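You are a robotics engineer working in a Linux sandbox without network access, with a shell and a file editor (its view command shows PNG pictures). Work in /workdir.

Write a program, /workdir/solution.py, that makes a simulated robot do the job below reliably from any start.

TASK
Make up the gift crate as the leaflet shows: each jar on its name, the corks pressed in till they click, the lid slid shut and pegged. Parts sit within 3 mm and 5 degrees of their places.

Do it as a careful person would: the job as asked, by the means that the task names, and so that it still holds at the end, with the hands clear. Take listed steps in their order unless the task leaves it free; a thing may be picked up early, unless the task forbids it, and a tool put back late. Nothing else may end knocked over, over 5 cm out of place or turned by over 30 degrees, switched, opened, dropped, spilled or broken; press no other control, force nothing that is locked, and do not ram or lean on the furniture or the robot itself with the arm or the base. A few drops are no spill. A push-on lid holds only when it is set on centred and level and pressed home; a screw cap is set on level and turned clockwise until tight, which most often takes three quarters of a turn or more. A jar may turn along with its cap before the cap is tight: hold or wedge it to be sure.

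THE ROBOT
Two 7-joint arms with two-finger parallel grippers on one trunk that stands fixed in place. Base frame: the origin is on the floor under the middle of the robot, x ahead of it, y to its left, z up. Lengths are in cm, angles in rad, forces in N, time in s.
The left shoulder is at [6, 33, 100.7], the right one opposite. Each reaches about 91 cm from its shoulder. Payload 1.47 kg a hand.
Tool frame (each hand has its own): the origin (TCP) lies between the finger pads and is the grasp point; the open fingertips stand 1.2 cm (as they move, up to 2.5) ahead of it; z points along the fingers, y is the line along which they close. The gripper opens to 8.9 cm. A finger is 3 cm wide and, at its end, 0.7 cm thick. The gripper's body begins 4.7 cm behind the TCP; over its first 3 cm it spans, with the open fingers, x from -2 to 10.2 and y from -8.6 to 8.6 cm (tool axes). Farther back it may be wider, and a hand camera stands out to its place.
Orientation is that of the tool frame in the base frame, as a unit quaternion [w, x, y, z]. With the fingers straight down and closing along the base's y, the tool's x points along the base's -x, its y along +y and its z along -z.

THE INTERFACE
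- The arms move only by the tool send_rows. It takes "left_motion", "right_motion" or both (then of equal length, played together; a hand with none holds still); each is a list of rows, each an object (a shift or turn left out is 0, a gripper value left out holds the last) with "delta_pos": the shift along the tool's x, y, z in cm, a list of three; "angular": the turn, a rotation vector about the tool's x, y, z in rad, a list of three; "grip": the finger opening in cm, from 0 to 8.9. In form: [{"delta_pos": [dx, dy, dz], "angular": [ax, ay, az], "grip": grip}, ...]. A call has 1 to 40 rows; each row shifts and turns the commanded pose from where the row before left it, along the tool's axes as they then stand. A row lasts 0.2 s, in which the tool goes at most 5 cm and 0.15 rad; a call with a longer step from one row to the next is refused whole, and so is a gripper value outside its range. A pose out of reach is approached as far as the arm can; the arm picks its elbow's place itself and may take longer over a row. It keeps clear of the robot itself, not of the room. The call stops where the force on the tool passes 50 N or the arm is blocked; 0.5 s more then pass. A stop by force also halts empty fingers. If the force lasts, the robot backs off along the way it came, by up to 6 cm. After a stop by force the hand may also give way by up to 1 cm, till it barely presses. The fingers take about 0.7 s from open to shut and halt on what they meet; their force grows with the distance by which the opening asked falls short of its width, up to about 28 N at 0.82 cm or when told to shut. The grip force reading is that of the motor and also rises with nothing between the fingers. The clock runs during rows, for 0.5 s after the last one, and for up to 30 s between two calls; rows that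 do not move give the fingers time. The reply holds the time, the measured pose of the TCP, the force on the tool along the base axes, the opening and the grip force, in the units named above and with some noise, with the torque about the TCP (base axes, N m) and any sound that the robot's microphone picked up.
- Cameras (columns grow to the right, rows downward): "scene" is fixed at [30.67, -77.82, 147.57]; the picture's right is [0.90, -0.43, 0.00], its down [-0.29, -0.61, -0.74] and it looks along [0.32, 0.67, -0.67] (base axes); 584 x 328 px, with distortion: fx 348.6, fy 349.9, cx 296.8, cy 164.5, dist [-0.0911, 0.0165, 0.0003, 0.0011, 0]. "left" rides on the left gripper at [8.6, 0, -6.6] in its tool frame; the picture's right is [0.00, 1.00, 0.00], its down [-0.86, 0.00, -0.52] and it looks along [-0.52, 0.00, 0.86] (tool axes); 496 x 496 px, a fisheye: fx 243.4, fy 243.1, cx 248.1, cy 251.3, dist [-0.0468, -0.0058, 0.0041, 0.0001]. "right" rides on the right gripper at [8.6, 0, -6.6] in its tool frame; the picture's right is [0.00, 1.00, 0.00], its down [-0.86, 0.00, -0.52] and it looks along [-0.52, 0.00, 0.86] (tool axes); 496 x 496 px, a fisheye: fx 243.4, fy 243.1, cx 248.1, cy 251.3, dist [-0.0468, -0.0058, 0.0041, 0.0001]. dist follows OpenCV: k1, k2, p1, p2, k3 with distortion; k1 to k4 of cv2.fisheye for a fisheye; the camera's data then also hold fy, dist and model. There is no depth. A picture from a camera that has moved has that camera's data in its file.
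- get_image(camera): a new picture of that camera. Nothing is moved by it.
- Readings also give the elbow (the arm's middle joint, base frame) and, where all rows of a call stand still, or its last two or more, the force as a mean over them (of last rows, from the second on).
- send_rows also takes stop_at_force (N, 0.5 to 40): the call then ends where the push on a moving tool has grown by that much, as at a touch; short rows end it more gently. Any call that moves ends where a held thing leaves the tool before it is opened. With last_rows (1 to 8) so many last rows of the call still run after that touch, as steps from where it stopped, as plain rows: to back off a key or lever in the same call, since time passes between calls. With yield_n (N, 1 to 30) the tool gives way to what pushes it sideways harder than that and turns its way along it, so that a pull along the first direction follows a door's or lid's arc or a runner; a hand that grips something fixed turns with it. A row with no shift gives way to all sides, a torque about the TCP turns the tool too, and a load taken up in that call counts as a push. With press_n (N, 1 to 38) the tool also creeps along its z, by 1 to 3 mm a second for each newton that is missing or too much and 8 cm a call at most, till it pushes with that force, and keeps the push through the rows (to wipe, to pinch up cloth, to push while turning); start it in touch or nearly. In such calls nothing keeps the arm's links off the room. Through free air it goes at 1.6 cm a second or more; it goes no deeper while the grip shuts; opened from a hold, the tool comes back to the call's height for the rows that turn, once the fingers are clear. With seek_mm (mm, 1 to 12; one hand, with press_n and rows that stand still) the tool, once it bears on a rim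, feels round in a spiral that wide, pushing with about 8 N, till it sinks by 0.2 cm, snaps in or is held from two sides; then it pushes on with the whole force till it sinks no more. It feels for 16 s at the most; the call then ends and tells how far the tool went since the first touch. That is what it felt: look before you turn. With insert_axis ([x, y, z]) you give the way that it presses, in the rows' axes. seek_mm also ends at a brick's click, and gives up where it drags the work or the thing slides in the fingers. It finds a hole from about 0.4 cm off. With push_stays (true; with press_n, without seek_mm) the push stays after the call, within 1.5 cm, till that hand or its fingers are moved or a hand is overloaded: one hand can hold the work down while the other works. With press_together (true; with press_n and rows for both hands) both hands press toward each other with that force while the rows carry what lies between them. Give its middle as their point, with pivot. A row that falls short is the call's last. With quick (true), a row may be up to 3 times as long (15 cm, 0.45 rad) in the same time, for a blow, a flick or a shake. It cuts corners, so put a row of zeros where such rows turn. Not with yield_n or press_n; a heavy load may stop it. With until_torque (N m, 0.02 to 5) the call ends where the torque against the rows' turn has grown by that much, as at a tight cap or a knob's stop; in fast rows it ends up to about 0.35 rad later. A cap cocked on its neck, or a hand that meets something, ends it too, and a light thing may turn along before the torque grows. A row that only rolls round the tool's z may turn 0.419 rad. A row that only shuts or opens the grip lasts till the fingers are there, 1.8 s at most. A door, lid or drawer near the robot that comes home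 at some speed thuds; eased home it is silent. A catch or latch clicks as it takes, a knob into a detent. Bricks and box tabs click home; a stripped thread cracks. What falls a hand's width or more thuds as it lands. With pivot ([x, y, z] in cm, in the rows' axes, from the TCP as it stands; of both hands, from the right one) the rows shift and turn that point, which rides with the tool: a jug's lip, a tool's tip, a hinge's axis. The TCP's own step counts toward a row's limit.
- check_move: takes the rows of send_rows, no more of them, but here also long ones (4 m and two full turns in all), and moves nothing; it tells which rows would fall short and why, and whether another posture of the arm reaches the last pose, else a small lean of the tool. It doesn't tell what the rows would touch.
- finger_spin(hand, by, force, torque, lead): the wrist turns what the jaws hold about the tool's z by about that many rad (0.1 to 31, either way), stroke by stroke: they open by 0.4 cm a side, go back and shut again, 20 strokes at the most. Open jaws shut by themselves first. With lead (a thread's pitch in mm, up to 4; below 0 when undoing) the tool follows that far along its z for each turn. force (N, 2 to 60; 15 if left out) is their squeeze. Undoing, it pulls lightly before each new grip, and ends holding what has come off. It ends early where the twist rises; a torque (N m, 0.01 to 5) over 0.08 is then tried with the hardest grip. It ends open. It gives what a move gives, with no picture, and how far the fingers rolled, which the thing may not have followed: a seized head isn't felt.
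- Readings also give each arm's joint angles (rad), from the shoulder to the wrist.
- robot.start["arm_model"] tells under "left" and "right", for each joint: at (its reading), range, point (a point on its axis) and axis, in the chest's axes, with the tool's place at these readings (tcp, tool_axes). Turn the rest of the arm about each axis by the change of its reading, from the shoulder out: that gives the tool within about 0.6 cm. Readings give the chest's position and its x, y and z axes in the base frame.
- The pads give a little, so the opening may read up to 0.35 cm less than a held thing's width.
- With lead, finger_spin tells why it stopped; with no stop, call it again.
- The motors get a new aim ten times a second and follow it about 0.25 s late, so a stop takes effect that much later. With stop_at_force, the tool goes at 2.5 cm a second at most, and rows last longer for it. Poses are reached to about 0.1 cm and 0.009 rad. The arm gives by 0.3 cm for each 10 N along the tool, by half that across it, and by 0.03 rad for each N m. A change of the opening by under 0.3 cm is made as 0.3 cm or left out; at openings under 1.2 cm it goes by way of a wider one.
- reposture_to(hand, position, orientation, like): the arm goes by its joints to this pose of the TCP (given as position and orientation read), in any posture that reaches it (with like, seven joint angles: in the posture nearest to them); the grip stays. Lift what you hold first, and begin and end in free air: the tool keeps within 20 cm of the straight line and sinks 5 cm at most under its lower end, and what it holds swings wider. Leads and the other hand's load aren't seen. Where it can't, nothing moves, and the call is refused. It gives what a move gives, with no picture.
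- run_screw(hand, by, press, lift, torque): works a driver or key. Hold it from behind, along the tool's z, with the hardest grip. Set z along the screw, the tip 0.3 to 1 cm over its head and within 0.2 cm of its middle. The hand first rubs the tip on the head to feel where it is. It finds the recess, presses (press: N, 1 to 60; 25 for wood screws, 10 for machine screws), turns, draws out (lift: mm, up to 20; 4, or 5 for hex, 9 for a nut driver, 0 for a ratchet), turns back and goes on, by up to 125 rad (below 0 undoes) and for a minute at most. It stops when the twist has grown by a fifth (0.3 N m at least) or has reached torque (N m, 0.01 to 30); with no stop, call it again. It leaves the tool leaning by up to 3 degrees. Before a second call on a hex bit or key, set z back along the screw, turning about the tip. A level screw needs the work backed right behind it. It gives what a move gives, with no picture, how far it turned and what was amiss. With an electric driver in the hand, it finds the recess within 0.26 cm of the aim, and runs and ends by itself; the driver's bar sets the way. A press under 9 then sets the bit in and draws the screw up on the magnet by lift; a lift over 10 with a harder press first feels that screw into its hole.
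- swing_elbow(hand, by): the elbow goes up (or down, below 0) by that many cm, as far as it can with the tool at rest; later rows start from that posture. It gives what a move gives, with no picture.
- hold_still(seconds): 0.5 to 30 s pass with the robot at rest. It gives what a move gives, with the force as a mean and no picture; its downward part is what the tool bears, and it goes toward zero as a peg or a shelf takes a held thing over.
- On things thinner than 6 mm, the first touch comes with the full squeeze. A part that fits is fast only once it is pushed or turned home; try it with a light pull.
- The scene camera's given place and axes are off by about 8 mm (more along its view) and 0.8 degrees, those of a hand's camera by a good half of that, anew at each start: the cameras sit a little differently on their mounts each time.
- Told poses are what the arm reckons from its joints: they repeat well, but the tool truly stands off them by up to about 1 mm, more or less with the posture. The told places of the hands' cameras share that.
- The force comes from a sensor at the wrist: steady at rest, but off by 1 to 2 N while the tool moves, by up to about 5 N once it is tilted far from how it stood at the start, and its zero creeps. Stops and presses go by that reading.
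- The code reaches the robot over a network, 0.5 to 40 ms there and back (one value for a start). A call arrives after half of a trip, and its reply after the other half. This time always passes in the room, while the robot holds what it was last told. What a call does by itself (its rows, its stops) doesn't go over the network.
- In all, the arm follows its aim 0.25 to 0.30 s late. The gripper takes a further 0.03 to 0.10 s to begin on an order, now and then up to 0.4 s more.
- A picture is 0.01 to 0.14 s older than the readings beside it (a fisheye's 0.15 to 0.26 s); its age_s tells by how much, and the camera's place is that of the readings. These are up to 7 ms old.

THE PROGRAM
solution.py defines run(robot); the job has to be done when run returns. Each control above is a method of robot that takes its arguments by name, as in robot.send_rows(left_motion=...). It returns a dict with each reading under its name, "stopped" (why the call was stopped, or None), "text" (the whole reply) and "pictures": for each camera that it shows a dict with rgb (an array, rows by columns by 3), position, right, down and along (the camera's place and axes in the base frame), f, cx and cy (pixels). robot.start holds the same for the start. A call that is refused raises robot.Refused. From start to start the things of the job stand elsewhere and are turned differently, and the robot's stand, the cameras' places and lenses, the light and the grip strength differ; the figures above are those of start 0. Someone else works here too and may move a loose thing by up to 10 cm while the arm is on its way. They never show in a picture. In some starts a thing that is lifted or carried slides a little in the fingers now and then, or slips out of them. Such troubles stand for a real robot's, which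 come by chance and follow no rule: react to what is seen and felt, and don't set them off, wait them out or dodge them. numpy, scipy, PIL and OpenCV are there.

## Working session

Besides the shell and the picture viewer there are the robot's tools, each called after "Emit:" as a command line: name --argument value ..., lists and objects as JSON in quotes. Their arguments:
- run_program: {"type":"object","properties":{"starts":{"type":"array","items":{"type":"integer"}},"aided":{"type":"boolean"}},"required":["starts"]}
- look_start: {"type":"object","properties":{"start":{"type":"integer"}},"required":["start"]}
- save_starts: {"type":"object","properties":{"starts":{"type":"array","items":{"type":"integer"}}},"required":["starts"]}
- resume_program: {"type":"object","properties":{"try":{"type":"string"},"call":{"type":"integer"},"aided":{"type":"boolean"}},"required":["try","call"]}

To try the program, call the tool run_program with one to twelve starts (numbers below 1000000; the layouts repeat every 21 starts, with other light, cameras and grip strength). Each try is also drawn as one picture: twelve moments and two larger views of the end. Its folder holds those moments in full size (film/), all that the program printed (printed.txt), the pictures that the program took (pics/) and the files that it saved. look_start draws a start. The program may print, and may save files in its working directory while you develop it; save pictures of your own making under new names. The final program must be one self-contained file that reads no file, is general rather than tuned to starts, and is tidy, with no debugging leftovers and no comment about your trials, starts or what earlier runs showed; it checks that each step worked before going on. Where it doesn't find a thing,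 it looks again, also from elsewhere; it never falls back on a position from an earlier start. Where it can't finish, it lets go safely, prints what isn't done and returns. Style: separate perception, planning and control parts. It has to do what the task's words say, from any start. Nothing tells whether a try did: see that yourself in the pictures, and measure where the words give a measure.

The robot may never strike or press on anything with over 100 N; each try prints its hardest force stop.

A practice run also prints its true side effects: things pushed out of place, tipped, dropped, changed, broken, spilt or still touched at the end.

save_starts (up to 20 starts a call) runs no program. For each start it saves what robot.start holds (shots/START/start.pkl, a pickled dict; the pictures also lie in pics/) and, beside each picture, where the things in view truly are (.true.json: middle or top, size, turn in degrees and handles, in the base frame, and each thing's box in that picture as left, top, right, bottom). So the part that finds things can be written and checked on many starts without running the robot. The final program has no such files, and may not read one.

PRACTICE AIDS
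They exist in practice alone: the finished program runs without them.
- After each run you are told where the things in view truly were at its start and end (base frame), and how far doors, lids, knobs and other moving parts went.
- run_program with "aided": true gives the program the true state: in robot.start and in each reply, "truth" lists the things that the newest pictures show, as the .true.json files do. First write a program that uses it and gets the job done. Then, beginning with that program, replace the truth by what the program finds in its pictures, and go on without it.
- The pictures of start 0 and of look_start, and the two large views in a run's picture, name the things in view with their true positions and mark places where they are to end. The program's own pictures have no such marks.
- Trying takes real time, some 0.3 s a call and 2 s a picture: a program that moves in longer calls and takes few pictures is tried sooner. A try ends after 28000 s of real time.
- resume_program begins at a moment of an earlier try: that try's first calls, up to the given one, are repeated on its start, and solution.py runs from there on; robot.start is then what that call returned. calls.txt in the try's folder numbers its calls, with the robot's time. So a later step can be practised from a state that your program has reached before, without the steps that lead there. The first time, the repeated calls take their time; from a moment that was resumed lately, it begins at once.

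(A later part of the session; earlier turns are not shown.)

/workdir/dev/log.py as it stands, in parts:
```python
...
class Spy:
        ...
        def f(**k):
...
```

View /workdir/v/a.png

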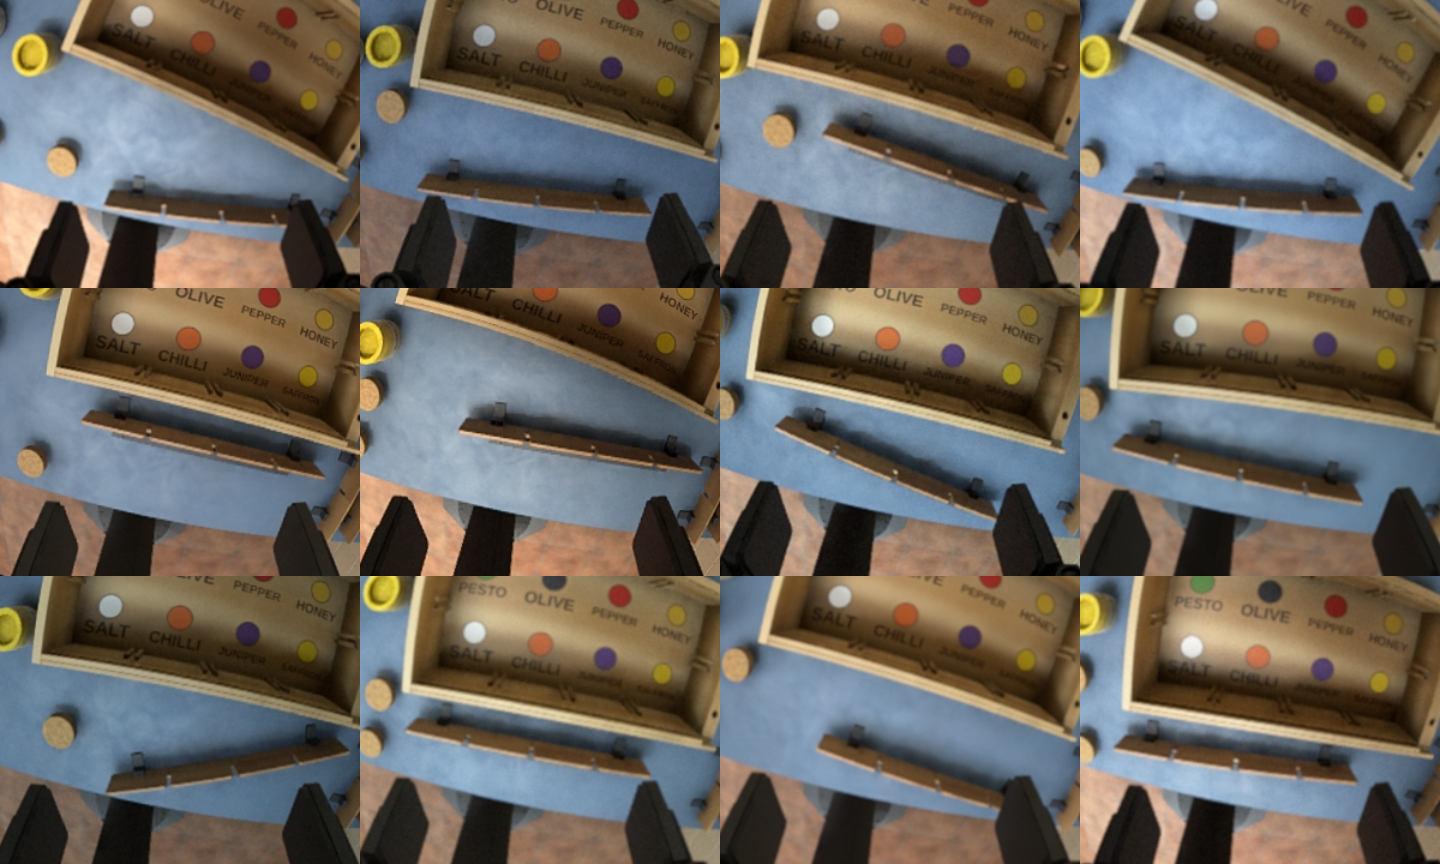

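```bash
cd /workdir; cat src/30_perception.py
```

```text
# ======================================================================================
# Perception
# ======================================================================================

LENS_AXES = np.array([[0.0, -0.85617, -0.5167], [1.0, 0.0, 0.0], [0.0, -0.5167, 0.85617]])


def tone_of(rgb):
    """Two hue ratios and the brightness, all logarithmic."""
    log = np.log(np.asarray(rgb, np.float32) + 12.0)
    return np.stack([log[..., 0] - log[..., 1], log[..., 2] - log[..., 1], log.mean(-1)], -1)


class View:
    """A hand camera's picture, balanced on the table's colour, and where it was taken from."""

    def __init__(self, picture, tcp, opening, mount_error):
        axes = np.stack([picture["right"], picture["down"], picture["along"]], 1)
        self.tool = Frame(tcp, Rotation.from_matrix(axes @ LENS_AXES.T).as_matrix())
        self.focal = np.array([picture["f"], picture["fy"]])
        self.centre = np.array([picture["cx"], picture["cy"]])
        self.dist = np.array(picture["dist"], float)
        self.opening = opening
        self.remount(mount_error)
        self.rgb = self.balanced(np.asarray(picture["rgb"], np.float32))
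        self.smooth = cv2.GaussianBlur(self.rgb, (0, 0), 0.8)
        self.tone = tone_of(self.smooth)

    def remount(self, mount_error):
        self.mount_error = np.array(mount_error)
        self.eye = self.tool @ Frame(LENS, LENS_AXES).nudged(mount_error)

    @staticmethod
    def balanced(rgb):
        red, green, blue = np.moveaxis(rgb, -1, 0)
        table = (blue > 1.2 * red) & (blue > 1.05 * green) & (green > 1.05 * red) & (blue > 55)
        if table.sum() < 1500:
            return rgb
        return rgb * (TABLE_RGB / np.median(rgb[table], 0)).astype(np.float32)

    def spread(self, angle):
        a2, k = angle * angle, self.dist
        return 1 + a2 * (k[0] + a2 * (k[1] + a2 * (k[2] + a2 * k[3])))

    def project(self, points):
        q = self.eye.local(points)
        radius = np.hypot(q[..., 0], q[..., 1]) + 1e-9
        angle = np.minimum(np.arctan2(radius, q[..., 2]), 1.6)
        return q[..., :2] * (angle * self.spread(angle) / radius)[..., None] * self.focal + self.centre

    def rays(self):
        """The direction that each pixel looks in."""
        flat = (np.stack(np.meshgrid(*map(np.arange, self.rgb.shape[1::-1])), -1) - self.centre) / self.focal
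        angle = radius = np.linalg.norm(flat, axis=-1, keepdims=True) + 1e-9
        for _ in range(4):
            angle = radius / self.spread(angle)
        return np.dstack([flat * np.sin(angle) / radius, np.cos(angle)]) @ self.eye.R.T

    def sees(self, points, blockers=(), margin=0.1):
        """Which points are inside the picture and clear of the gripper and of the blockers."""
        middle = (np.array(self.rgb.shape[1::-1]) - 1) / 2
        seen = np.linalg.norm(self.project(points) - middle, axis=-1) < middle[0] - 10
        seen &= self.eye.local(points)[..., 2] > 0
        gripper = [solid.placed(self.tool).grown(margin) for solid in gripper_solids(self.opening)]
        for solid in gripper + self.between(blockers, points):
            seen[seen] = solid.entry(self.eye.p, points[seen] - self.eye.p) >= 1
        return seen

    def between(self, solids, points):
        """Those of the solids that may stand between the camera and the points."""
        rays = unit(points.reshape(-1, 3) - self.eye.p)
        ahead = unit(rays.mean(0))
        width = np.arccos(np.clip((rays @ ahead).min(), -1, 1))
        return [solid for solid in solids
                if np.arccos(np.clip(unit(solid.frame.p - self.eye.p) @ ahead, -1, 1)) < width + solid.size_from(self.eye.p)]

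    def likeness(self, colour):
        """How like a colour each pixel is, from 0 to 1."""
        rgb, spread = COLOURS[colour]
        off = (self.tone - tone_of(rgb)) / np.array(spread, np.float32)
        return np.exp(-0.25 * (off ** 2).sum(-1) ** 1.5)

    def lookup(self, image, pixels):
        count = pixels.size // 2
        table = np.zeros((count // 512 + 1, 512, 2), np.float32)
        table.reshape(-1, 2)[:count] = pixels.reshape(-1, 2)
        values = cv2.remap(image, table, None, cv2.INTER_LINEAR).reshape(-1, *image.shape[2:])
        return values[:count].reshape(pixels.shape[:-1] + image.shape[2:])

    def sample(self, image, points):
        return self.lookup(image, self.project(points))


def search(view, shape, base, centre, reach, yaws=(0.0,), count=1, blockers=()):
    """The likeliest upright places of a shape standing at height base, as (score, frame)."""
    low, high = base + np.array(shape.heights)
    cell = 0.1 if np.ptp(shape.plan, axis=0).min() < 5 else 0.2
    half = reach + shape.radius + 5.0
    axis = np.arange(-half, half, cell)
    ground = np.stack(np.broadcast_arrays(centre[0] + axis[:, None], centre[1] + axis, high), -1)
    coarse = ground[::3, ::3]
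    seen = np.kron(view.sees(coarse, blockers, 0.3), np.ones((3, 3)))[:len(axis), :len(axis)].astype(np.float32)
    own = view.sample(view.likeness(shape.colour), ground)
    contrast = ndimage.gaussian_filter(own - view.sample(view.likeness("table"), ground), 0.8)

    stride = 2 if shape.radius < 13 else 3
    near = np.hypot(axis[:, None], axis) <= reach
    if cell < 0.2:
        near &= ndimage.maximum_filter(own * seen, 3 + 2 * int(shape.width / 0.25)) > 0.4
    seeds = ground[::stride, ::stride, :2][near[::stride, ::stride]].astype(np.float32)
    if not len(seeds):
        return []

    rim, normals = plan_samples(shape.plan)
    inset = min(0.45, np.ptp(shape.plan, axis=0).min() / 2)
    eye, shrink = view.eye.p[:2], (view.eye.p[2] - high) / (view.eye.p[2] - low)
    scores = []
    for yaw in yaws:
        r = turn_z(yaw)[:2, :2]
        top, outward = seeds[:, None] + rim @ r.T, normals @ r.T
        slide = (eye - top) * (1 - shrink)
        edge = top + slide * ((slide * outward).sum(-1, keepdims=True) > 0)
        inner, outer = (tuple(np.moveaxis(np.clip((edge + outward * step - ground[0, 0, :2]) / cell + 0.5,
                                                  0, len(axis) - 1).astype(int), -1, 0)) for step in (-inset, 0.4))
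        weight = seen[inner] * seen[outer]
        scores.append((weight * (contrast[inner] - contrast[outer])).sum(1) / (1.4 * weight.sum(1) + 0.6 * len(rim)))
    best, which = np.max(scores, 0), np.argmax(scores, 0)
    found = []
    while len(found) < count and best.max() > 0:
        k = best.argmax()
        frame = Frame.upright(*seeds[k], base, yaws[which[k]])
        found.append((float(best[k]), frame))
        offsets = np.abs((seeds - seeds[k]) @ frame.R[:2, :2])
        best = np.where((offsets < np.ptp(shape.plan, axis=0) * 0.7 + (0, 1.2 * (not shape.round))).all(1), 0, best)
    return found


def plan_samples(plan):
    """Points along a plan's border with their outward normals; short sides get several too."""
    points, normals = [], []
    for a, b in zip(plan, np.roll(plan, -1, 0)):
        count = 1 if len(plan) > 8 else max(4, int(np.linalg.norm(b - a) / 1.8))
        points += [a + (b - a) * (k + 0.5) / count for k in range(count)]
        normals += [unit(b - a)[::-1] * (1, -1)] * count
    return np.array(points), np.array(normals)


class Matches:
    """Contour points of a shape in one view, each with the edge found across it."""

    def __init__(self, view, shape, frame, reach, blockers=(), contours=None):
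        self.view = view
        eye = frame.local(view.eye.p)
        hiders = list(blockers) + [solid.placed(frame).grown(-0.24 if shape.round else -0.14) for solid in shape.solids]
        parts = [(np.zeros((0, 3)), np.zeros((0, 2)), np.zeros((0, 2)), np.zeros(0))]
        for contour in contours or shape.contours:
            points, ways = contour.trace(eye, min(0.45, shape.radius / 8))
            world = frame(points)
            seen = view.sees(world + 0.05 * unit(view.eye.p - world), hiders)
            if seen.sum() < (0.8 * len(points) if contour.spot else 1):
                continue
            pixels = view.project(world[seen])
            along = unit(view.project(frame(points[seen] + 0.02 * ways[seen])) - pixels)
            normals = along[:, ::-1] * (1, -1)
            offsets, strength = find_edges(view, pixels, normals, contour.colours, reach)
            if contour.spot and reach < 4:
                offsets -= np.median(offsets)
            parts.append((points[seen], pixels + normals * offsets[:, None], normals, strength))
        self.points, self.targets, self.normals, strength = (np.concatenate(column) for column in zip(*parts))
        self.weights = np.clip(strength / 6.0, 0.0, 1.0)

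    def misses(self, frame):
        """Distance in pixels of each contour point from its edge."""
        return ((self.view.project(frame(self.points)) - self.targets) * self.normals).sum(1)

    def agreeing(self, frame):
        return (np.abs(self.misses(frame)) < 1.3) & (self.weights > 0.4)


def find_edges(view, pixels, normals, colours, reach):
    """Where along each normal the picture changes most from the inner to the outer colour, and how sharply.

    Without colours any sharp change counts, as shadows and glare turn the contrast either way.
    With the same colour on both sides it is a thin dark line that is sought.
    """
    steps = np.arange(-reach - 3, reach + 3.1, 0.5)
    across = pixels[:, None] + normals[:, None] * steps[:, None]
    profile = sum(view.lookup(view.rgb, across + normals[:, None, ::-1] * (k, -k)) for k in (-1.2, 0, 1.2)) / 3
    slope = -2 * ndimage.gaussian_filter1d(profile, 1.8, axis=1, order=1)
    if colours is None:
        drop = np.linalg.norm(slope, axis=-1) * 70 / (profile.mean((1, 2))[:, None] + 40) - 2.0
    elif colours[0] == colours[1]:
        drop = 8 * ndimage.gaussian_filter1d(profile.mean(-1), 2.0, axis=1, order=2)
    else:
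        inside, outside = (np.array(COLOURS[name][0], float) for name in colours)
        change = unit(inside - outside)
        if colours[1] == "table":
            change = unit(change - 0.75 * (change @ unit(outside)) * unit(outside))
        drop = slope @ change
    favoured = np.minimum(drop, 0.3 * drop + 8) * np.exp(-0.5 * (steps / (1.2 * reach)) ** 2)
    k, rows = favoured[:, 6:-6].argmax(1) + 6, np.arange(len(pixels))
    k += np.argmax([drop[rows, k + j] for j in range(-2, 3)], 0) - 2
    a, b, c = (drop[rows, k + j] for j in (-1, 0, 1))
    peak = (b >= a) & (b >= c)
    return steps[k] + 0.25 * np.where(peak, (a - c) / np.minimum(a - 2 * b + c, -1e-6), 0), b * peak


def snap(view, contours, frame, about, spans, blockers=()):
    """Tries a grid of shifts and turns, and gives the pose that lays the contours on the sharpest edges.

    A span is (axis, reach, step): axes 0-2 shift and 3-5 turn, along and about `about`.
    """
    traces = [contour.trace(frame.local(view.eye.p), 0.3) for contour in contours]
    points, ways = (np.vstack(column) for column in zip(*traces))
    seen = view.sees(frame(points), blockers)
    if seen.sum() < 8:
        return frame
    points, ways = frame(points[seen]), ways[seen] @ frame.R.T
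    normals = unit(view.project(points + 0.02 * ways) - view.project(points))[:, ::-1] * (1, -1)
    axes, reaches, _ = (list(column) for column in zip(*spans))
    grid = np.array(list(product(*(np.arange(-reach, 1.01 * reach, step) for _, reach, step in spans))))
    steps = np.zeros((len(grid), 6))
    steps[:, axes] = grid
    scores = []
    for part in np.array_split(steps, 1 + len(steps) // 4000):
        pixels = view.project(about(turned(about.local(points), turn(part[:, 3:])) + part[:, None, :3]))
        inner, outer = (view.lookup(view.smooth, pixels + side * normals) for side in (-1.0, 1.0))
        sharpness = np.linalg.norm(inner - outer, axis=-1) / ((inner + outer).mean(-1) + 80)
        scores.append(np.minimum(sharpness, 0.1 + 0.1 * sharpness).mean(1))
    best = (np.concatenate(scores) * (1 - 0.1 * ((grid / reaches) ** 2).sum(1))).argmax()
    return about.nudged(steps[best]) @ about.inverse() @ frame


class Fit:
    """A shape's pose fitted to the edges in views, moving only along the given freedoms.

    A freedom is (axis, spread): axes 0-2 shift and 3-5 turn it, about and along `about`.
    """

    def __init__(self, views, shape, frame, freedoms, blockers=(), reaches=(9, 5, 3, 2), about=None, contours=None):
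        about = about or Frame(frame.p)
        axes, spreads = (np.array(column) for column in zip(*freedoms))
        rest = about.inverse() @ frame

        def posed(x):
            step = np.zeros(6)
            step[axes] = x
            return about.nudged(step) @ rest

        def residuals(x):
            pose = posed(x)
            return np.concatenate([m.misses(pose) * m.weights for m in matches] + [x / spreads])

        x = np.zeros(len(axes))
        for reach in reaches:
            matches = [Matches(view, shape, posed(x), reach, blockers, contours) for view in views]
            result = least_squares(residuals, x, loss="cauchy", f_scale=max(0.6, reach / 4), x_scale=spreads / 10,
                                   max_nfev=15)
            x = result.x
        self.frame = posed(x)
        agreeing = np.concatenate([m.agreeing(self.frame) for m in matches])
        self.count = int(agreeing.sum())
        self.share = self.count / max(len(agreeing), 1)
        rows = result.jac[np.r_[agreeing, np.ones(len(axes), bool)]]
        self.doubt = np.sqrt(np.diag(np.linalg.pinv(rows.T @ rows)))


def sliding(shape):
    """The freedoms of a shape that stands on something level."""
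    return [(0, 2.0), (1, 2.0)] + ([] if shape.round else [(5, 0.3)])


def fit_standing(view, shape, frame, reach, blockers=()):
    """Fits a thing that rests on something level, within about `reach` of the frame."""
    if frame.tilt > 0.01 and shape is not LID:
        return Fit([view], shape, frame, [(0, 0.3), (1, 0.3), (5, 0.03)], blockers, (4, 2),
                   Frame(frame(shape.sketch.middle)), shape.silhouette)
    if shape.round:
        frame = snap(view, shape.contours, frame, Frame(frame.p), [(0, reach, 0.07), (1, reach, 0.07)], blockers)
    elif shape is LID:
        frame = snap(view, shape.contours, frame, frame, [(0, 1.5, 0.07)], blockers)
    return Fit([view], shape, frame, sliding(shape), blockers, (2, 2) if shape.round else (9, 5, 3, 2))


def fit_held(view, shape, frame, tool, blockers):
    """Fits a thing between the fingers, where it can only slide along the pads and swivel on them."""
    spans = [(0, 0.96, 0.12), (2, 1.32, 0.12), (4, 0.21, min(0.03, 0.15 / shape.radius))]
    frame = snap(view, shape.silhouette, frame, tool, spans, blockers)
    return Fit([view], shape, frame, [(0, 0.5), (2, 0.5), (4, 0.1)], blockers, (3, 2), tool, shape.silhouette)


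def fit_floating(view, frame):
    """Fits the crate with the freedoms that take up a camera's unknown mount error."""
    fits = [Fit([view], CRATE, frame.raised(dz), sliding(CRATE) + [(2, 1.5), (3, 0.03), (4, 0.03)], (), (20, 12, 6, 3, 2))
            for dz in (0.0, -0.8, 0.8)]
    return max(fits, key=lambda fit: fit.count)


def calibrate(views, frames, table=None):
    """The camera's mount error and the crate's frame, from the name dots seen from several sides.

    Also gives the share of the dots' edges that agree, which is low if the crate moved meanwhile.
    The table's height, where it has been felt, steadies the result.
    """
    dots = name_dots()
    x = np.r_[views[0].mount_error, frames[0].p, frames[0].yaw]

    def residuals(x):
        for view in views:
            view.remount(x[:6])
        crate = Frame.upright(*x[6:])
        felt = np.full(25, 0.0 if table is None else (x[8] - table) / 0.05)
        return np.concatenate([m.misses(crate) * m.weights for m in matches] + [x[:3] / 0.7, x[3:6] / 0.008, felt])

    for reach in (3, 2, 2):
        matches = [Matches(view, CRATE, frame, reach, contours=dots) for view, frame in zip(views, frames)]
        x = least_squares(residuals, x, loss="soft_l1", f_scale=0.5, x_scale="jac").x
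        residuals(x)
        frames = [Frame.upright(*x[6:])] * len(views)
    share = min((m.agreeing(frames[0]).sum() / max(len(m.points), 48) for m in matches))
    return x[:6], frames[0], share


def find_leaflet(view):
    """The frame of the leaflet's foot: the near border of the large white patch behind the kit."""
    xs, ys = np.arange(70, 115, 0.25), np.arange(-55, 55, 0.25)
    ground = np.stack(np.broadcast_arrays(xs[:, None], ys, TABLE_TOP), -1)
    tone = view.sample(view.tone, ground) - tone_of(COLOURS["salt"][0])
    white = (np.abs(tone[..., :2]).max(-1) < 0.12) & (tone[..., 2] > -0.3)
    patches, count = ndimage.label(ndimage.binary_closing(white, iterations=2))
    if not count:
        return None
    points = ground[patches == 1 + np.bincount(patches.ravel())[1:].argmax()][:, None, :2].astype(np.float32)
    corners = cv2.approxPolyDP(cv2.convexHull(points), 0.7, True)[:, 0]
    sides = np.roll(corners, -1, 0) - corners
    k = sides[:, 1].argmin()
    if not 34 < np.linalg.norm(sides[k]) < 50:
        return None
    return Frame.upright(*(corners[k] + sides[k] / 2), TABLE_TOP, heading(sides[k]))


def jar_colour(view, frame, shape):
    """Which jar it is that stands there, by the rim of its top, which glare seldom reaches."""
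    rim = frame(ring(1.7, shape.heights[1]))
    name = max(JARS, key=lambda name: view.sample(view.likeness(name), rim).mean())
    if name not in ("honey", "saffron"):
        return name
    tone = view.sample(view.tone, frame(np.vstack([ring(radius, OPEN_HEIGHT + 0.5, 24) for radius in (0.4, 0.8, 1.2)])))
    shading = np.subtract(*np.percentile(tone[:, 2], (85, 15)))
    hollow = (min(shading, 0.3) - 0.13) / 0.07 > (np.median(tone[:, 0]) - 0.14) / 0.025
    return "saffron" if hollow else "honey"


def is_gone(view, shape, frame, blockers):
    """Whether the view shows bare table where a thing should be."""
    rim, normals = plan_samples(shape.plan)
    points = frame(np.c_[rim - 0.4 * normals, np.full(len(rim), min(shape.heights[1], 5.3) - 0.3)])
    seen = view.sees(points, blockers, 0.4)
    return seen.sum() >= 8 and (view.sample(view.likeness("table"), points[seen]) > 0.5).mean() > 0.35
```

```bash
cd /workdir; cat src/40_planning.py src/45_rescue.py
```

```text
# ======================================================================================
# Planning
# ======================================================================================

LEANS = np.radians(np.arange(0, 46, 5))
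PINCH_LEANS = np.radians(np.arange(-30, 61, 10))
YAWS = np.radians(np.arange(-120, 120.1, 7.5))
PAD_SHIFTS = (-0.8, -0.4, 0.0, 0.4, 0.8)
PAD_PLACES = (-1.3, -0.8, 0.0, 0.8, 1.3)
GRASP_SLACK, RELEASE_SLACK = 1.4, 0.4    # how much wider than the thing the fingers stand
HEADROOM = 0.12                          # kept between the gripper and what lies under it
CARRY_GAP = 1.2                          # kept around the gripper and its load on their way
SAG = 0.9                                # and more under the load, which may slide down in the fingers
MIDDLE = np.array([61.0, 3.0, TABLE_TOP])    # where both arms work with ease
EASY_REACH = 70.5                        # from a shoulder, with the fingers straight down
PARKED = {side: Frame((58.0, y, 96.0), tool_axes(0.0, 0.1)) for side, y in zip(SIDES, (42.0, -42.0))}


class Relief:
    """How high things stand over each spot of the table, each widened by a margin."""

    CELL, CORNER, SIZE = 0.05, np.array([40.0, -75.0]), np.array([1400, 2800])

    def __init__(self, solids, margin, ground=TABLE_TOP):
        self.heights = np.full(self.SIZE, ground, np.float32)
        tops = [solid.corners()[:, 2].max() for solid in solids]
        for k in np.argsort(tops):
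            cells = (solids[k].grown(margin).corners()[:, :2] - self.CORNER) / self.CELL
            outline = cv2.convexHull(np.round(cells[:, ::-1] * 16).astype(np.int32))
            cv2.fillConvexPoly(self.heights, outline, float(max(tops[k], ground)), shift=4)

    def room(self, points):
        """How far each set of points could go down before it meets something; below 0 it is in it."""
        cells = np.clip(((points[..., :2] - self.CORNER) / self.CELL + 0.5).astype(int), 0, self.SIZE - 1)
        return (points[..., 2] - self.heights[cells[..., 0], cells[..., 1]]).min(-1)


def tool_at(tips, axes, opening):
    """The tool's pose that puts the middle of its fingertips at a point."""
    return Frame(tips - axes[:, 2] * tip_ahead(opening), axes)


def within_reach(side, p, axes, rise=0.0):
    """Whether the arm gets to these poses, and also as far above them."""
    aimed = np.arctan2(axes[..., 1, 0], axes[..., 0, 0]) - bearing(side, np.reshape(p, (-1, 3))[0])
    furthest = np.maximum(stretch(side, p, axes), stretch(side, p + UP * rise, axes))
    return (furthest <= MAX_STRETCH) & (np.abs(wrap(aimed)) < np.radians(135))


def viewpoint(scene, side, points, point, height, yaw=None, back=0.0):
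    """A pose of a hand, with these points on it, that has the camera over a point, or as near as can be."""
    ahead = bearing(side, point)
    yaw = ahead / 2 if yaw is None else yaw
    relief = Relief(scene.solids(), CARRY_GAP)
    for retreat in np.arange(back, back + 30.0, 2.0):
        lens = point + UP * height - retreat * turn_z(ahead if retreat > back else yaw)[:, 0]
        for lean in np.radians(np.arange(10, 46, 5)) + min(0.4, np.arctan2(retreat, height)):
            axes = tool_axes(yaw, min(lean, 0.8))
            pose = Frame(lens - axes @ LENS, axes)
            pose = pose.raised(max(0.0, CARRY_GAP - relief.room(pose(points))))
            if within_reach(side, pose.p, axes) and pose.p[2] < lens[2] + 2.0:
                return pose
    return PARKED[side]


def side_viewpoint(scene, side, tool, point):
    """A pose from which one hand's camera sees, across the other's fingers, what they hold at a point."""
    outward, relief = 1 if side == "left" else -1, Relief(scene.solids(), CARRY_GAP)
    azimuths = sorted(outward * np.radians(np.arange(85, 166, 10)),
                      key=lambda a: abs(wrap(a - heading(tool.R[:, 1]), np.pi)) + 0.5 * abs(abs(a) - 2.0))
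    for azimuth in azimuths:
        axes = tool_axes(wrap(azimuth + np.pi), 0.9)
        pose = Frame(point + turn_z(azimuth) @ (18.0, 0.0, 14.0) - axes @ LENS, axes)
        pose = pose.raised(max(0.0, CARRY_GAP - relief.room(pose(hand_points(0.0, WIDE_OPEN)))))
        if within_reach(side, pose.p, axes):
            return pose
    return None


def calibration_poses(side, point):
    """Poses that aim the camera at a point with the tool turned in several ways."""
    sign, poses = 1 if side == "right" else -1, []
    for distance, *angles in ((28, 10, 28, 0), (23, 10, 42, 0), (23, 90, 15, -15), (23, -65, 20, 20), (21, 0, 12, 0)):
        axes = tool_axes(*np.radians(angles) * (sign, 1, sign))
        pose = Frame(point - axes @ (LENS + distance * LENS_AXIS), axes)
        while stretch(side, pose.p, axes) > MAX_STRETCH:
            pose = pose.shifted(-turn_z(bearing(side, point))[:, 0])
        poses.append(pose)
    return poses


@lru_cache(maxsize=64)
def hand_points(*openings):
    """The gripper's edge points in its tool frame, for each of the openings."""
    return np.vstack([gripper_points(opening) + UP * tip_ahead(opening) for opening in openings])


def pose_between(a, b, share, side):
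    """Poses blend by position, yaw, lean and roll, so that what is held upright stays upright."""
    c = pose_numbers(a, side) * (1 - share) + pose_numbers(b, side) * share
    return Frame(c[:3], tool_axes(*c[3:]))


def pose_numbers(pose, side):
    angles, ahead = tool_angles(pose.R), bearing(side, pose.p)
    angles[0] = ahead + wrap(angles[0] - ahead)
    return np.r_[pose.p, angles]


def route(scene, side, start, goal, points):
    """Poses that take the tool, with these points on it, up, across and down to the goal.

    A long way stays above the tallest part throughout, since any of them may be moved into it.
    """
    far = np.linalg.norm((goal.p - start.p)[:2]) > 8.0
    relief = Relief(scene.solids(), CARRY_GAP, TABLE_TOP + (RIM - 0.6) * far)
    poses = [pose_between(start, goal, share, side) for share in np.linspace(0, 1, 40)]
    rooms = np.array([relief.room(pose(points)) for pose in poses])
    if rooms.min() > CARRY_GAP - 0.1:
        return [goal]
    height = max(pose.p[2] + CARRY_GAP - room for pose, room in zip(poses, rooms))
    return [pose.raised(height - pose.p[2]) for pose in (start, goal) if pose.p[2] < height] + [goal]


class Option:
    """One way of doing something: a hand, what it costs, and the particulars by name."""

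    def __init__(self, cost, side, **particulars):
        self.cost, self.side = cost, side
        self.__dict__.update(particulars)


class Berth:
    """Where an upright round thing is taken from or set down, and the room there for the fingers."""

    def __init__(self, scene, thing, foot, opening, margins, offsets=((0.0, 0.0),), max_drop=0.0):
        self.shape, self.foot, self.top = thing.shape, foot.p, foot.p + UP * thing.shape.heights[1]
        self.yaws = YAWS + wrap(foot.yaw, np.pi / 2)
        self.offsets = np.c_[offsets, np.zeros(len(offsets))] @ foot.R.T
        self.width, self.max_drop = thing.shape.width, max_drop
        self.rise = TABLE_TOP + RIM + CARRY_GAP - foot.p[2]
        self.points = hand_points(self.width, opening) - UP * tip_ahead(self.width)
        self.reliefs = [Relief(scene.solids(without=thing), margin) for margin in margins]

    def best(self, side, lean, shift, depths):
        """For each depth of grip the lowest cost, with the tool's yaw and where the thing's foot then is."""
        axes = tool_axes(self.yaws, lean)
        tips = self.top - shift * axes[:, :, 0]
        able = within_reach(side, tips - axes[:, :, 2] * tip_ahead(self.width), axes, self.rise)
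        if not able.any():
            return [None] * len(depths)
        yaws = self.yaws[able]
        points = (turned(self.points, axes[able]) + tips[able, None]) + self.offsets[:, None, None]
        room = np.array([relief.room(points) for relief in self.reliefs]) - HEADROOM
        aside = np.linalg.norm(self.offsets, axis=1)
        base = (np.arange(len(self.reliefs))[:, None, None] * 0.7 + (0.6 * (aside > 0.15) + 1.5 * aside)[:, None]
                + 0.25 * np.abs(yaws - bearing(side, self.top) / 2))
        found = []
        for depth in depths:
            drop = np.maximum(depth - room, 0.0)
            costs = np.where(drop <= self.max_drop, base + 3.0 * drop, np.inf)
            m, o, y = np.unravel_index(costs.argmin(), costs.shape)
            foot = self.foot + self.offsets[o] + UP * drop[m, o, y]
            found.append(Option(costs[m, o, y], side, yaw=yaws[y], foot=foot) if np.isfinite(costs[m, o, y]) else None)
        return found


def source_berth(scene, thing, frame):
    return Berth(scene, thing, frame, thing.shape.width + GRASP_SLACK, (0.6, 0.25))


def grip_cost(lean, shift, depth, deepest):
    """What speaks against a grip from above on a round thing; it has to come near the middle of the pads."""
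    middle = shift + depth * np.sin(lean) / 2
    return 0.8 * lean + 1.2 * middle ** 2 + 1.5 * (deepest / depth - 1) if abs(middle) < 0.9 else np.inf


def plan_transfer(source, target, depths):
    """The cheapest way to take a round thing at one berth and set it down upright at another."""
    best, least = None, np.inf
    for side, lean, shift in product(SIDES, LEANS, PAD_SHIFTS):
        if min(grip_cost(lean, shift, depth, depths[0]) for depth in depths) >= least:
            continue
        takes = source.best(side, lean, shift, depths)
        puts = target.best(side, lean, shift, depths) if any(takes) else ()
        for depth, take, put in zip(depths, takes, puts):
            cost = take.cost + put.cost + grip_cost(lean, shift, depth, depths[0]) if take and put else np.inf
            if cost < least:
                best, least = round_option(cost, side, source.shape, lean, shift, depth, take.yaw, put), cost
    return best


def round_option(cost, side, shape, lean, shift, depth, yaw, put):
    """A grip on a round thing from above, and the frame that it is let go in."""
    axes = tool_axes(yaw, lean)
    grip = tool_at(UP * (shape.heights[1] - depth) - shift * axes[:, 0], axes, shape.width)
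    return Option(cost, side, grip=grip, width=shape.width, opening=shape.width + GRASP_SLACK,
                  journey=[Frame(put.foot, turn_z(put.yaw - yaw))])


def plan_move(scene, thing, target, depths):
    """An upright round thing's way to a berth, and whether that is only its first leg, to a spot on the table."""
    source = source_berth(scene, thing, thing.frame)
    direct = plan_transfer(source, target, depths)
    if direct and direct.cost < 3.0:
        return direct, False
    for spot in free_spots(scene, thing, MIDDLE, 3.2)[:4 if direct else 14]:
        relay = source_berth(scene, thing, Frame(spot))
        second = plan_transfer(relay, target, depths)
        if second and (not direct or second.cost < direct.cost - 1.2):
            first = plan_transfer(source, relay, depths)
            if first:
                return first, True
    return direct, False


def round_options(target, depths):
    """Grips from all round a thing, by either hand, with which it can be set down at a berth."""
    options = []
    for side, lean in product(SIDES, LEANS):
        ways = [(put.cost + grip_cost(lean, shift, depth, depths[0]), shift, depth, put) for shift in PAD_SHIFTS
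                for depth, put in zip(depths, target.best(side, lean, shift, depths)) if put]
        cost, shift, depth, put = min(ways, key=lambda way: way[0], default=[np.inf] * 4)
        if np.isfinite(cost):
            options += [round_option(cost, side, target.shape, lean, shift, depth, yaw, put)
                        for yaw in np.radians(np.arange(0, 360, 20))]
    return sorted(options, key=lambda option: option.cost)


def rigid_options(scene, thing, grips, journeys, width, opening):
    """The hands, grips and journeys that get a thing to its place, the cheapest first.

    Grips are (cost, tool pose in the thing's frame), journeys (cost, frames that the thing goes through).
    """
    reliefs = [Relief(scene.solids(without=thing), margin) for margin in (0.5, 0.2)]
    points, options = hand_points(width, opening), []
    for (a, grip), (b, journey), side in product(grips, journeys, SIDES):
        poses = [frame @ grip for frame in journey]
        if all(within_reach(side, pose.p, pose.R) for pose in poses):
            blocked = sum(any(relief.room(pose(points)) <= 0 for pose in poses) for relief in reliefs)
            if blocked < len(reliefs):
                options.append(Option(a + b + 2.0 * blocked, side, grip=grip, width=width, opening=opening, journey=journey))
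    return sorted(options, key=lambda option: option.cost)


def way_out(axes):
    """The steepest way along the pads, by which the fingers come and go."""
    return unit(UP - axes[..., 1] * axes[..., 2, 1, None])


def can_take(side, relief, p, axes, points):
    """Whether a hand with these points on it gets down to each of a stack of poses, and up from there."""
    able = within_reach(side, p, axes, RIM + 1) & (axes[:, 2, 2] < -0.45) & (np.abs(axes[:, 2, 1]) < 0.8)
    for out in (0.0, 1.5, 3.5):
        if able.any():
            able[able] = relief.room(turned(points, axes[able]) + (p + out * way_out(axes))[able, None]) > 0
    return able


def plan_taking(scene, thing, options):
    """The first of the options by which a thing can be taken from where it is."""
    for margin in (0.5, 0.2):
        relief = Relief(scene.solids(without=thing), margin)
        for option in options:
            pose = thing.frame @ option.grip
            points = hand_points(option.width, option.opening)
            if can_take(option.side, relief, pose.p[None], pose.R[None], points)[0] and not thing.eluded(pose):
                return option
    return None


def edge_grips(top, yaws, width, depth, leans=LEANS[:8]):
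    """Grips from above on an edge, with the lowest corner of the fingertips at this depth."""
    return [(lean, tool_at(top - UP * (depth - 1.5 * np.sin(lean)), tool_axes(yaw, lean), width))
            for yaw, lean in product(yaws, leans)]


def divider_options(scene, divider, seat):
    """The divider is as long as the crate is wide inside, so it goes in askew and is then turned square."""
    long = divider.shape is LONG_DIVIDER
    grips = [(cost + 0.05 * abs(along), grip) for along in ((0.0, 3.2, -3.2, 6.4, -6.4) if long else (3.0, -3.0))
             for cost, grip in edge_grips(np.array([along, 0, DIVIDER_HEIGHT]), (0.0, np.pi), 0.3, 1.8)]
    journeys = []
    for flip, skew in product((0.0, np.pi), np.radians((17, -17) if long else (28, -28))):
        down = scene.crate.frame @ seat @ Frame.upright(0, 0, 0, flip)
        square = down.raised(GUIDE_TOP + 0.8 - FLOOR)
        askew = square @ Frame.upright(0, 0, 0, skew)
        turning = abs(wrap(down.yaw + skew - divider.frame.yaw))
        journeys.append((0.3 * turning, [askew.raised(RIM + 0.7 - GUIDE_TOP), askew, square, down]))
    return rigid_options(scene, divider, grips, journeys, 0.3, 2.0)


LID_SHUT = Frame((HOLES[0][0] - BAR_X, 0.0, SILL))
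LID_TRAVEL = 27.2     # from where its leading edge is level with the crate's low end


def plan_lid(scene, lid):
    grips = [(cost + 0.1 * abs(along), grip) for along in (0.0, 2.0, -2.0)
             for cost, grip in edge_grips(np.array([BAR_X, along, BAR_TOP]), (np.pi / 2, -np.pi / 2), 1.6, 1.35)]
    outs = (8.0, 0.0) if lid.packed else (LID_TRAVEL + 2, 8.0, 0.0)
    journey = [scene.crate.frame @ LID_SHUT.shifted((out, 0, 0.2)) for out in outs]
    return plan_taking(scene, lid, rigid_options(scene, lid, grips, [(0.0, journey)], 1.6, 3.4))


def plan_touch(side, tips, yaw):
    """Shut fingers at a point, as upright as the reach allows."""
    for lean in LEANS:
        pose = tool_at(tips, tool_axes(yaw, lean), 0.0)
        if within_reach(side, pose.p, pose.R, 5.0):
            return pose
    return None


def plan_drag(scene):
    """Draws the crate by its front wall to where both arms work in it with ease; None if that gains little."""
    crate = scene.crate
    loose = [thing for thing in scene.resting(crate) if not thing.packed]

    def strain(frame):
        """How far the crate's ends are beyond easy reach, and how much it crowds the loose things."""
        ends = frame([(-1.5 * PITCH, 0, 0), (1.5 * PITCH, 0, 0)])
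        total = max(0.0, *(np.linalg.norm((end - SHOULDER[side])[:2]) - EASY_REACH for end, side in zip(ends, SIDES)))
        for thing in loose:
            plan = frame.local(thing.frame(thing.shape.underside))[:, :2]
            gap = np.linalg.norm(plan - np.clip(plan, CRATE.plan.min(0), CRATE.plan.max(0)), axis=1).min()
            total += 3.0 * max(0.0, (4.2 if thing.shape.width < 1 else 1.5) - gap)
        return total

    now, options = strain(crate.frame), []
    if now <= 1.0:
        return None
    for dx, dy, turning in product(np.arange(4, -12.1, -1.0), np.arange(-6, 6.1, 1.5), (0.0, -0.08, 0.08, -0.16, 0.16)):
        way = [Frame(crate.frame.p + k * np.array([dx, dy, 0]), turn_z(crate.frame.yaw + k * turning))
               for k in np.linspace(0, 1, 9)]
        gain = now - strain(way[-1])
        if gain > 1.0:
            options.append((0.25 * np.hypot(dx, dy) + 4 * abs(turning) - gain, way))
    relief = Relief([solid for thing in loose for solid in thing.solids()] + scene.fixtures
                    + [solid for thing in scene.things for solid in thing.stand], 0.8)
    grips = edge_grips(np.array([0.0, -6.8, RIM]), (0.0, np.pi), 0.8, 1.2, LEANS)
    for _, way in sorted(options, key=lambda option: option[0]):
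        counts = [np.sum(relief.room(frame.raised(0.1)(CRATE.underside)[:, None]) < 0) for frame in way]
        if counts[-1] == 0 and max(counts) <= counts[0]:
            return plan_taking(scene, crate, rigid_options(scene, crate, grips, [(0.0, way[-1:])], 0.8, 2.2))
    return None


def plan_press(scene, thing, opening, way):
    """Sets the fingertips on a thing's top, to press it down and perhaps draw it along a way.

    Leaning fingers bear with their rear corner, which goes as near the middle as the walls allow.
    """
    hull, points = thing.frame(thing.shape.hull), hand_points(opening)
    crest = hull[hull[:, 2] > hull[:, 2].max() - 0.1]
    top = np.r_[(crest.min(0) + crest.max(0))[:2] / 2, crest[:, 2].max()]
    relief = Relief(scene.solids(thing), 0.2)
    options = [Option(lean + 0.4 * abs(behind - 1.5 * (lean == 0)) + 0.1 * abs(yaw - bearing(side, top) / 2)
                      + 0.02 * abs(bearing(side, top)), side, yaw=yaw, lean=lean, behind=behind)
               for side, lean, yaw, behind in product(SIDES, LEANS[:8], YAWS[::2], (0.2, 0.6, 1.0, 1.5, 2.0, 2.6))
               if behind <= 1.0 or lean < 0.2]
    for option in sorted(options, key=lambda o: o.cost):
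        axes = tool_axes(option.yaw, option.lean)
        option.pose = tool_at(top + 1.5 * axes[:, 0] - option.behind * turn_z(option.yaw)[:, 0], axes, opening)
        if (within_reach(option.side, option.pose.p, axes, 4.0)
                and min(relief.room(option.pose(points) + shift) for shift in (0.0, way)) > 0.1):
            return option
    return None


def free_spots(scene, thing, near, radius):
    """Places on the table with this much room all round, the nearest first and no two close together."""
    relief = Relief(scene.solids(without=thing), 0.0)
    disc = np.vstack([ring(r, 0.1, int(12 * r) + 6) for r in np.linspace(0.2, radius, int(radius / 0.25))])
    spots = []
    for spot in sorted(product(np.arange(54.0, 84.0), np.arange(-44.0, 46.0), [TABLE_TOP]),
                       key=lambda spot: np.linalg.norm(near - spot)):
        if all(np.hypot(*(other - spot)[:2]) > 2.5 for other in spots) and relief.room(disc + spot) > 0:
            spots.append(np.array(spot))
            if len(spots) == 14:
                break
    return spots


def pinch_poses(frame, point, closings, width, depths):
    """Tool poses that have a point of a thing between the pads, as stacks of places, axes and costs.

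    Flat sides that lie a little askew may also be met with level fingers.
    """
    ways = closings @ frame.R.T
    lines = [(y, y) for y in ways if abs(y[2]) < 0.8]
    if closings is not ACROSS:
        lines += [(y, unit(y * (1, 1, share))) for y in ways if 0.03 < abs(y[2]) < 0.5 for share in (0.5, 0.0)]
    if not lines:
        return None
    k, lean, depth, aside = np.array(list(product(range(len(lines)), PINCH_LEANS, depths, PAD_PLACES))).T
    true, ys = np.moveaxis(np.array(lines)[k.astype(int)], 1, 0)
    zs = unit(ys * ys[:, 2:] - UP)
    axes = np.stack([np.cross(ys, zs), ys, zs], -1) @ turn(lean[:, None] * (0, 1, 0))
    askew = np.abs((true * zs).sum(1))
    ahead = depth + askew * width / 2 - tip_ahead(width)
    p = frame(point) + axes[..., 2] * ahead[:, None] + axes[..., 0] * aside[:, None]
    lift = TABLE_TOP - 0.08 - (turned(hand_points(width), axes)[..., 2].min(1) + p[:, 2])
    slant = np.abs(ys[:, 2]) * np.where(lift > -0.15, 7.0, 1.5)
    costs = 0.8 * np.abs(lean) + slant + 4.0 * askew + 0.3 * np.abs(aside) + 0.8 * (depths[0] - depth)
    return p + UP * np.clip(lift, 0.0, 0.2)[:, None], axes, costs


def plan_pinches(scene, thing, shift=0.0):
    """The ways to pinch a thing however it lies, the cheapest first."""
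    frame, shape, pinches = thing.frame.shifted(shift), thing.shape, []
    rooms = [(cost, slack, Relief(scene.solids(without=thing), margin, TABLE_TOP - 0.12))
             for cost, slack, margin in ((0.0, GRASP_SLACK, 0.35), (0.8, 0.7, 0.1))]
    for base, point, closings, width, depths in shape.pinches:
        poses = pinch_poses(frame, point, closings, width, depths)
        if not poses:
            continue
        p, axes, costs = poses
        hull = (frame(shape.hull) - p[:, None]) @ axes
        fits = np.min([solid.gap(hull).min(1) for solid in hand_solids(width + 0.4)], 0) > 0
        for side in SIDES:
            twist = np.abs(wrap(np.arctan2(axes[:, 1, 0], axes[:, 0, 0]) - bearing(side, frame.p) / 2))
            untried = fits.copy()
            for cost, slack, relief in rooms:
                able = untried & can_take(side, relief, p, axes, hand_points(width, width + slack))
                untried &= ~able
                pinches += [Option(base + cost + costs[k] + 0.25 * twist[k], side, width=width, opening=width + slack,
                                   grip=frame.inverse() @ Frame(p[k], axes[k])) for k in np.flatnonzero(able)]
    return sorted(pinches, key=lambda pinch: pinch.cost + 2.0 * thing.eluded(frame @ pinch.grip))


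def plan_handover(shape, pinches, options):
    """A pinch for one hand, an option for the other to take the thing over by, and the frame that they meet in."""
    plans, takers = [], {option.side for option in options}
    for pinch, option in product([pinch for pinch in pinches if takers - {pinch.side}][:300], options):
        taker = pinch.grip.inverse() @ option.grip
        if option.side == pinch.side or taker.R[2, 2] > 0.5:
            continue
        points = taker(np.vstack([hand_points(option.width, option.opening) - back * UP for back in (0.0, 1.5, 4.0)]))
        gap = np.inf
        for solid in hand_solids(pinch.width) + hand_solids(pinch.opening):
            gap = min(gap, solid.gap(points).min()) if gap > 0.15 else gap
        if gap > 0.15:
            cost, meeting = plan_meeting(shape, pinch, option)
            if meeting:
                plans.append((cost + pinch.cost + option.cost + 2.0 * max(0.0, 0.7 - gap), pinch, option, meeting))
        if len(plans) == 400:
            break
    return min(plans, key=lambda plan: plan[0])[1:] if plans else None


def plan_meeting(shape, *holds):
    """A frame for a thing in which each of two hands comes at it from its own side and from above, and its cost."""
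    holds = sorted(holds, key=lambda hold: hold.side)
    left, right = (hold.grip.R[:, 2] for hold in holds)
    across = unit(right - left)
    ahead = unit(np.cross(across, (0.31, 0.57, 0.76)))
    spins = np.array(list(product(np.radians((0, -20, 20)), np.radians(np.arange(0, 360, 10)))))
    axes = Rotation.from_euler("ZY", spins).as_matrix() @ np.array([ahead, across, np.cross(ahead, across)])
    feet = MIDDLE * (1, 0, 0) - axes @ shape.sketch.middle
    points = np.vstack([shape.hull] + [hold.grip(hand_points(hold.opening)) for hold in holds])
    feet[:, 2] = TABLE_TOP + RIM + 2 * CARRY_GAP - turned(points, axes)[..., 2].min(1)
    costs = 0.5 * np.abs(spins[:, 0])
    for hold in holds:
        p, tool = feet + axes @ hold.grip.p, axes @ hold.grip.R
        forearm = turn_z(bearing(hold.side, MIDDLE)) @ (0.94, 0.0, -0.34) @ tool
        twist = np.abs(np.arctan2(forearm[:, 1], forearm[:, 0]))
        able = (stretch(hold.side, p, tool) < MAX_STRETCH - 3) & (tool[:, 2, 2] < 0.1) & (twist < 2.3) & (forearm[:, 2] < 0.85)
        costs += np.where(able, 0.3 * twist ** 2 + 2.0 * np.abs(tool[:, 0, 2]) + tool[:, 2, 2], np.inf)
    best = costs.argmin()
    return costs[best], Frame(feet[best], axes[best]) if np.isfinite(costs[best]) else None


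def plan_layout(scene, thing, pinch):
    """A frame in the open where a pinched thing can be let go, the same way up as it lay."""
    relief = Relief(scene.solids(without=thing), 1.8, TABLE_TOP - 1.0)
    points = np.vstack([thing.shape.hull, pinch.grip(hand_points(pinch.width, pinch.opening))])
    near = MIDDLE + (3.0, 12.0 if pinch.side == "left" else -12.0, 0.0)
    for spot, yaw in product(free_spots(scene, thing, near, 3.2), np.radians((0, 25, -25, 50, -50, 75, -75, 100, -100))):
        axes = turn_z(yaw) @ thing.frame.R
        frame = Frame(spot - axes @ thing.shape.sketch.middle, axes)
        frame = frame.raised(TABLE_TOP - frame(points)[:, 2].min())
        pose = frame @ pinch.grip
        if relief.room(frame(points)) > 0 and within_reach(pinch.side, pose.p, pose.R, RIM + 1):
            return frame
    return None


def plan_shove(scene, thing):
    """The shortest way to draw a hemmed-in thing to where it can be pinched, or else the way to the most room."""
    solids, hull = scene.solids(without=thing), thing.frame(thing.shape.hull)
    tight, wide = Relief(solids, 0.0), Relief(solids, 1.2)
    room, free = min(tight.room(hull), 0.0), []
    for length in (0.5, 1.0, 1.6, 2.5):
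        ways = [way for way in ring(length, 0.0, 8) if min(tight.room(hull + k * way) for k in (0.4, 0.7, 1.0)) > room - 0.2]
        counts = [len(plan_pinches(scene, thing, way)) for way in ways]
        if any(counts):
            return 1.3 * ways[np.argmax(counts)]
        free += ways
    return max(free, key=lambda way: np.minimum(wide.room((hull + way)[:, None]), 0.0).sum(), default=None)
```

```bash
cd /workdir; ls runs | head -12; ls runs/001*/pics | head -30; ls v | head -60; cat dev/pv.py
```

```text
002_start1
003_start0
004_start0
005_start0
006_start1
007_start10
007_start12
007_start16
007_start18
007_start3
007_start4
007_start5
a.png
b.png
m0.png
m10.png
# pv.py run scale cols n1 n2 ... : show logged pictures
exec(open('/workdir/dev/lib.py').read())
D=load(sys.argv[1]); ims=[]
for n in sys.argv[4:]:
    im=raw(V(D[int(n)]),float(sys.argv[2])); cv2.putText(im,n,(5,20),0,0.7,(255,255,0),2); ims.append(im)
sheet('v/a.png',ims,int(sys.argv[3]))ls: cannot access 'runs/001*/pics': No such file or directory
```

```bash
cd /workdir; ls runs/002_start1 runs/002_start1/pics | head -40; ls runs/003_start0/pics | head -30; ls runs/004_start0/pics | wc -l
```

```text
runs/002_start1:
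pics

runs/002_start1/pics:
000_left.json
000_left.png
000_right.json
000_right.png
000_scene.json
000_scene.png
000_left.json
000_left.png
000_right.json
000_right.png
000_scene.json
000_scene.png
003_right.json
003_right.png
005_right.json
005_right.png
008_right.json
008_right.png
010_right.json
010_right.png
012_right.json
012_right.png
014_right.json
014_right.png
016_right.json
016_right.png
020_right.json
020_right.png
022_right.json
022_right.png
025_right.json
025_right.png
027_right.json
027_right.png
029_left.json
029_left.png
46
```

```bash
cd /workdir; rm -f v/a.png; python3 - <<'P'
import cv2,glob,numpy as np
fs=sorted(glob.glob('runs/003_start0/pics/0*.png'))[3:]
ims=[cv2.putText(cv2.resize(cv2.imread(f),(248,248)),f[-13:-4],(3,15),0,0.5,(0,255,255),1) for f in fs][:18]
while len(ims)%6: ims.append(ims[0]*0)
cv2.imwrite('v/a.png',np.vstack([np.hstack(ims[i:i+6]) for i in range(0,len(ims),6)]))
P
```

```text
(no output)
```

View /workdir/v/a.png

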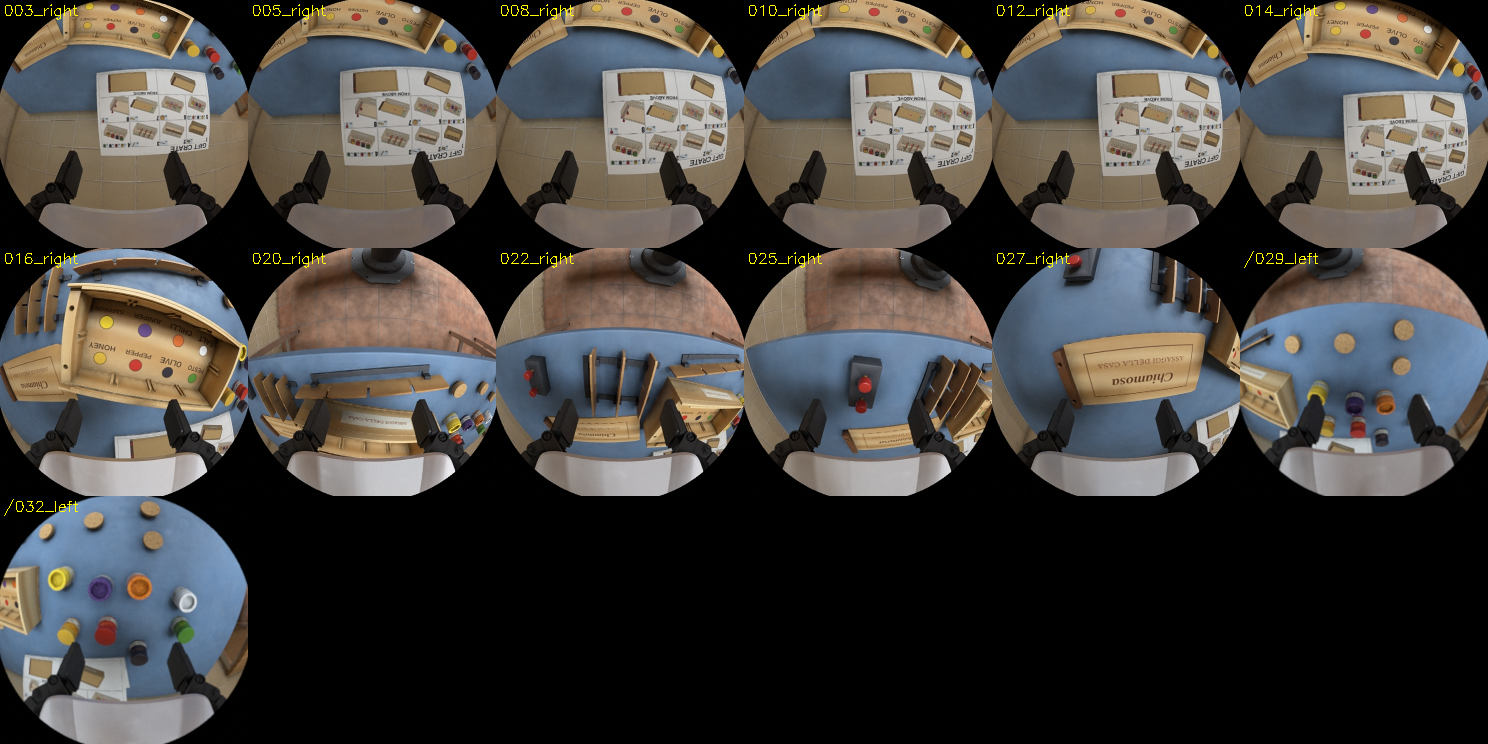

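```bash
cd /workdir; rm -f v/a.png; python3 - <<'P'
import cv2,glob,numpy as np
a=cv2.imread('runs/003_start0/pics/014_right.png')[180:400,200:480][::-1,::-1]
b=cv2.imread('runs/003_start0/pics/029_left.png')[230:400,110:330][::-1,::-1]
a=cv2.resize(a,None,fx=3.6,fy=3.6,interpolation=cv2.INTER_CUBIC); b=cv2.resize(b,None,fx=2.6,fy=2.6,interpolation=cv2.INTER_CUBIC)
o=np.zeros((a.shape[0],a.shape[1]+b.shape[1],3),np.uint8); o[:,:a.shape[1]]=a; o[:b.shape[0],a.shape[1]:]=b
cv2.imwrite('v/a.png',o)
P
```

```text
(no output)
```

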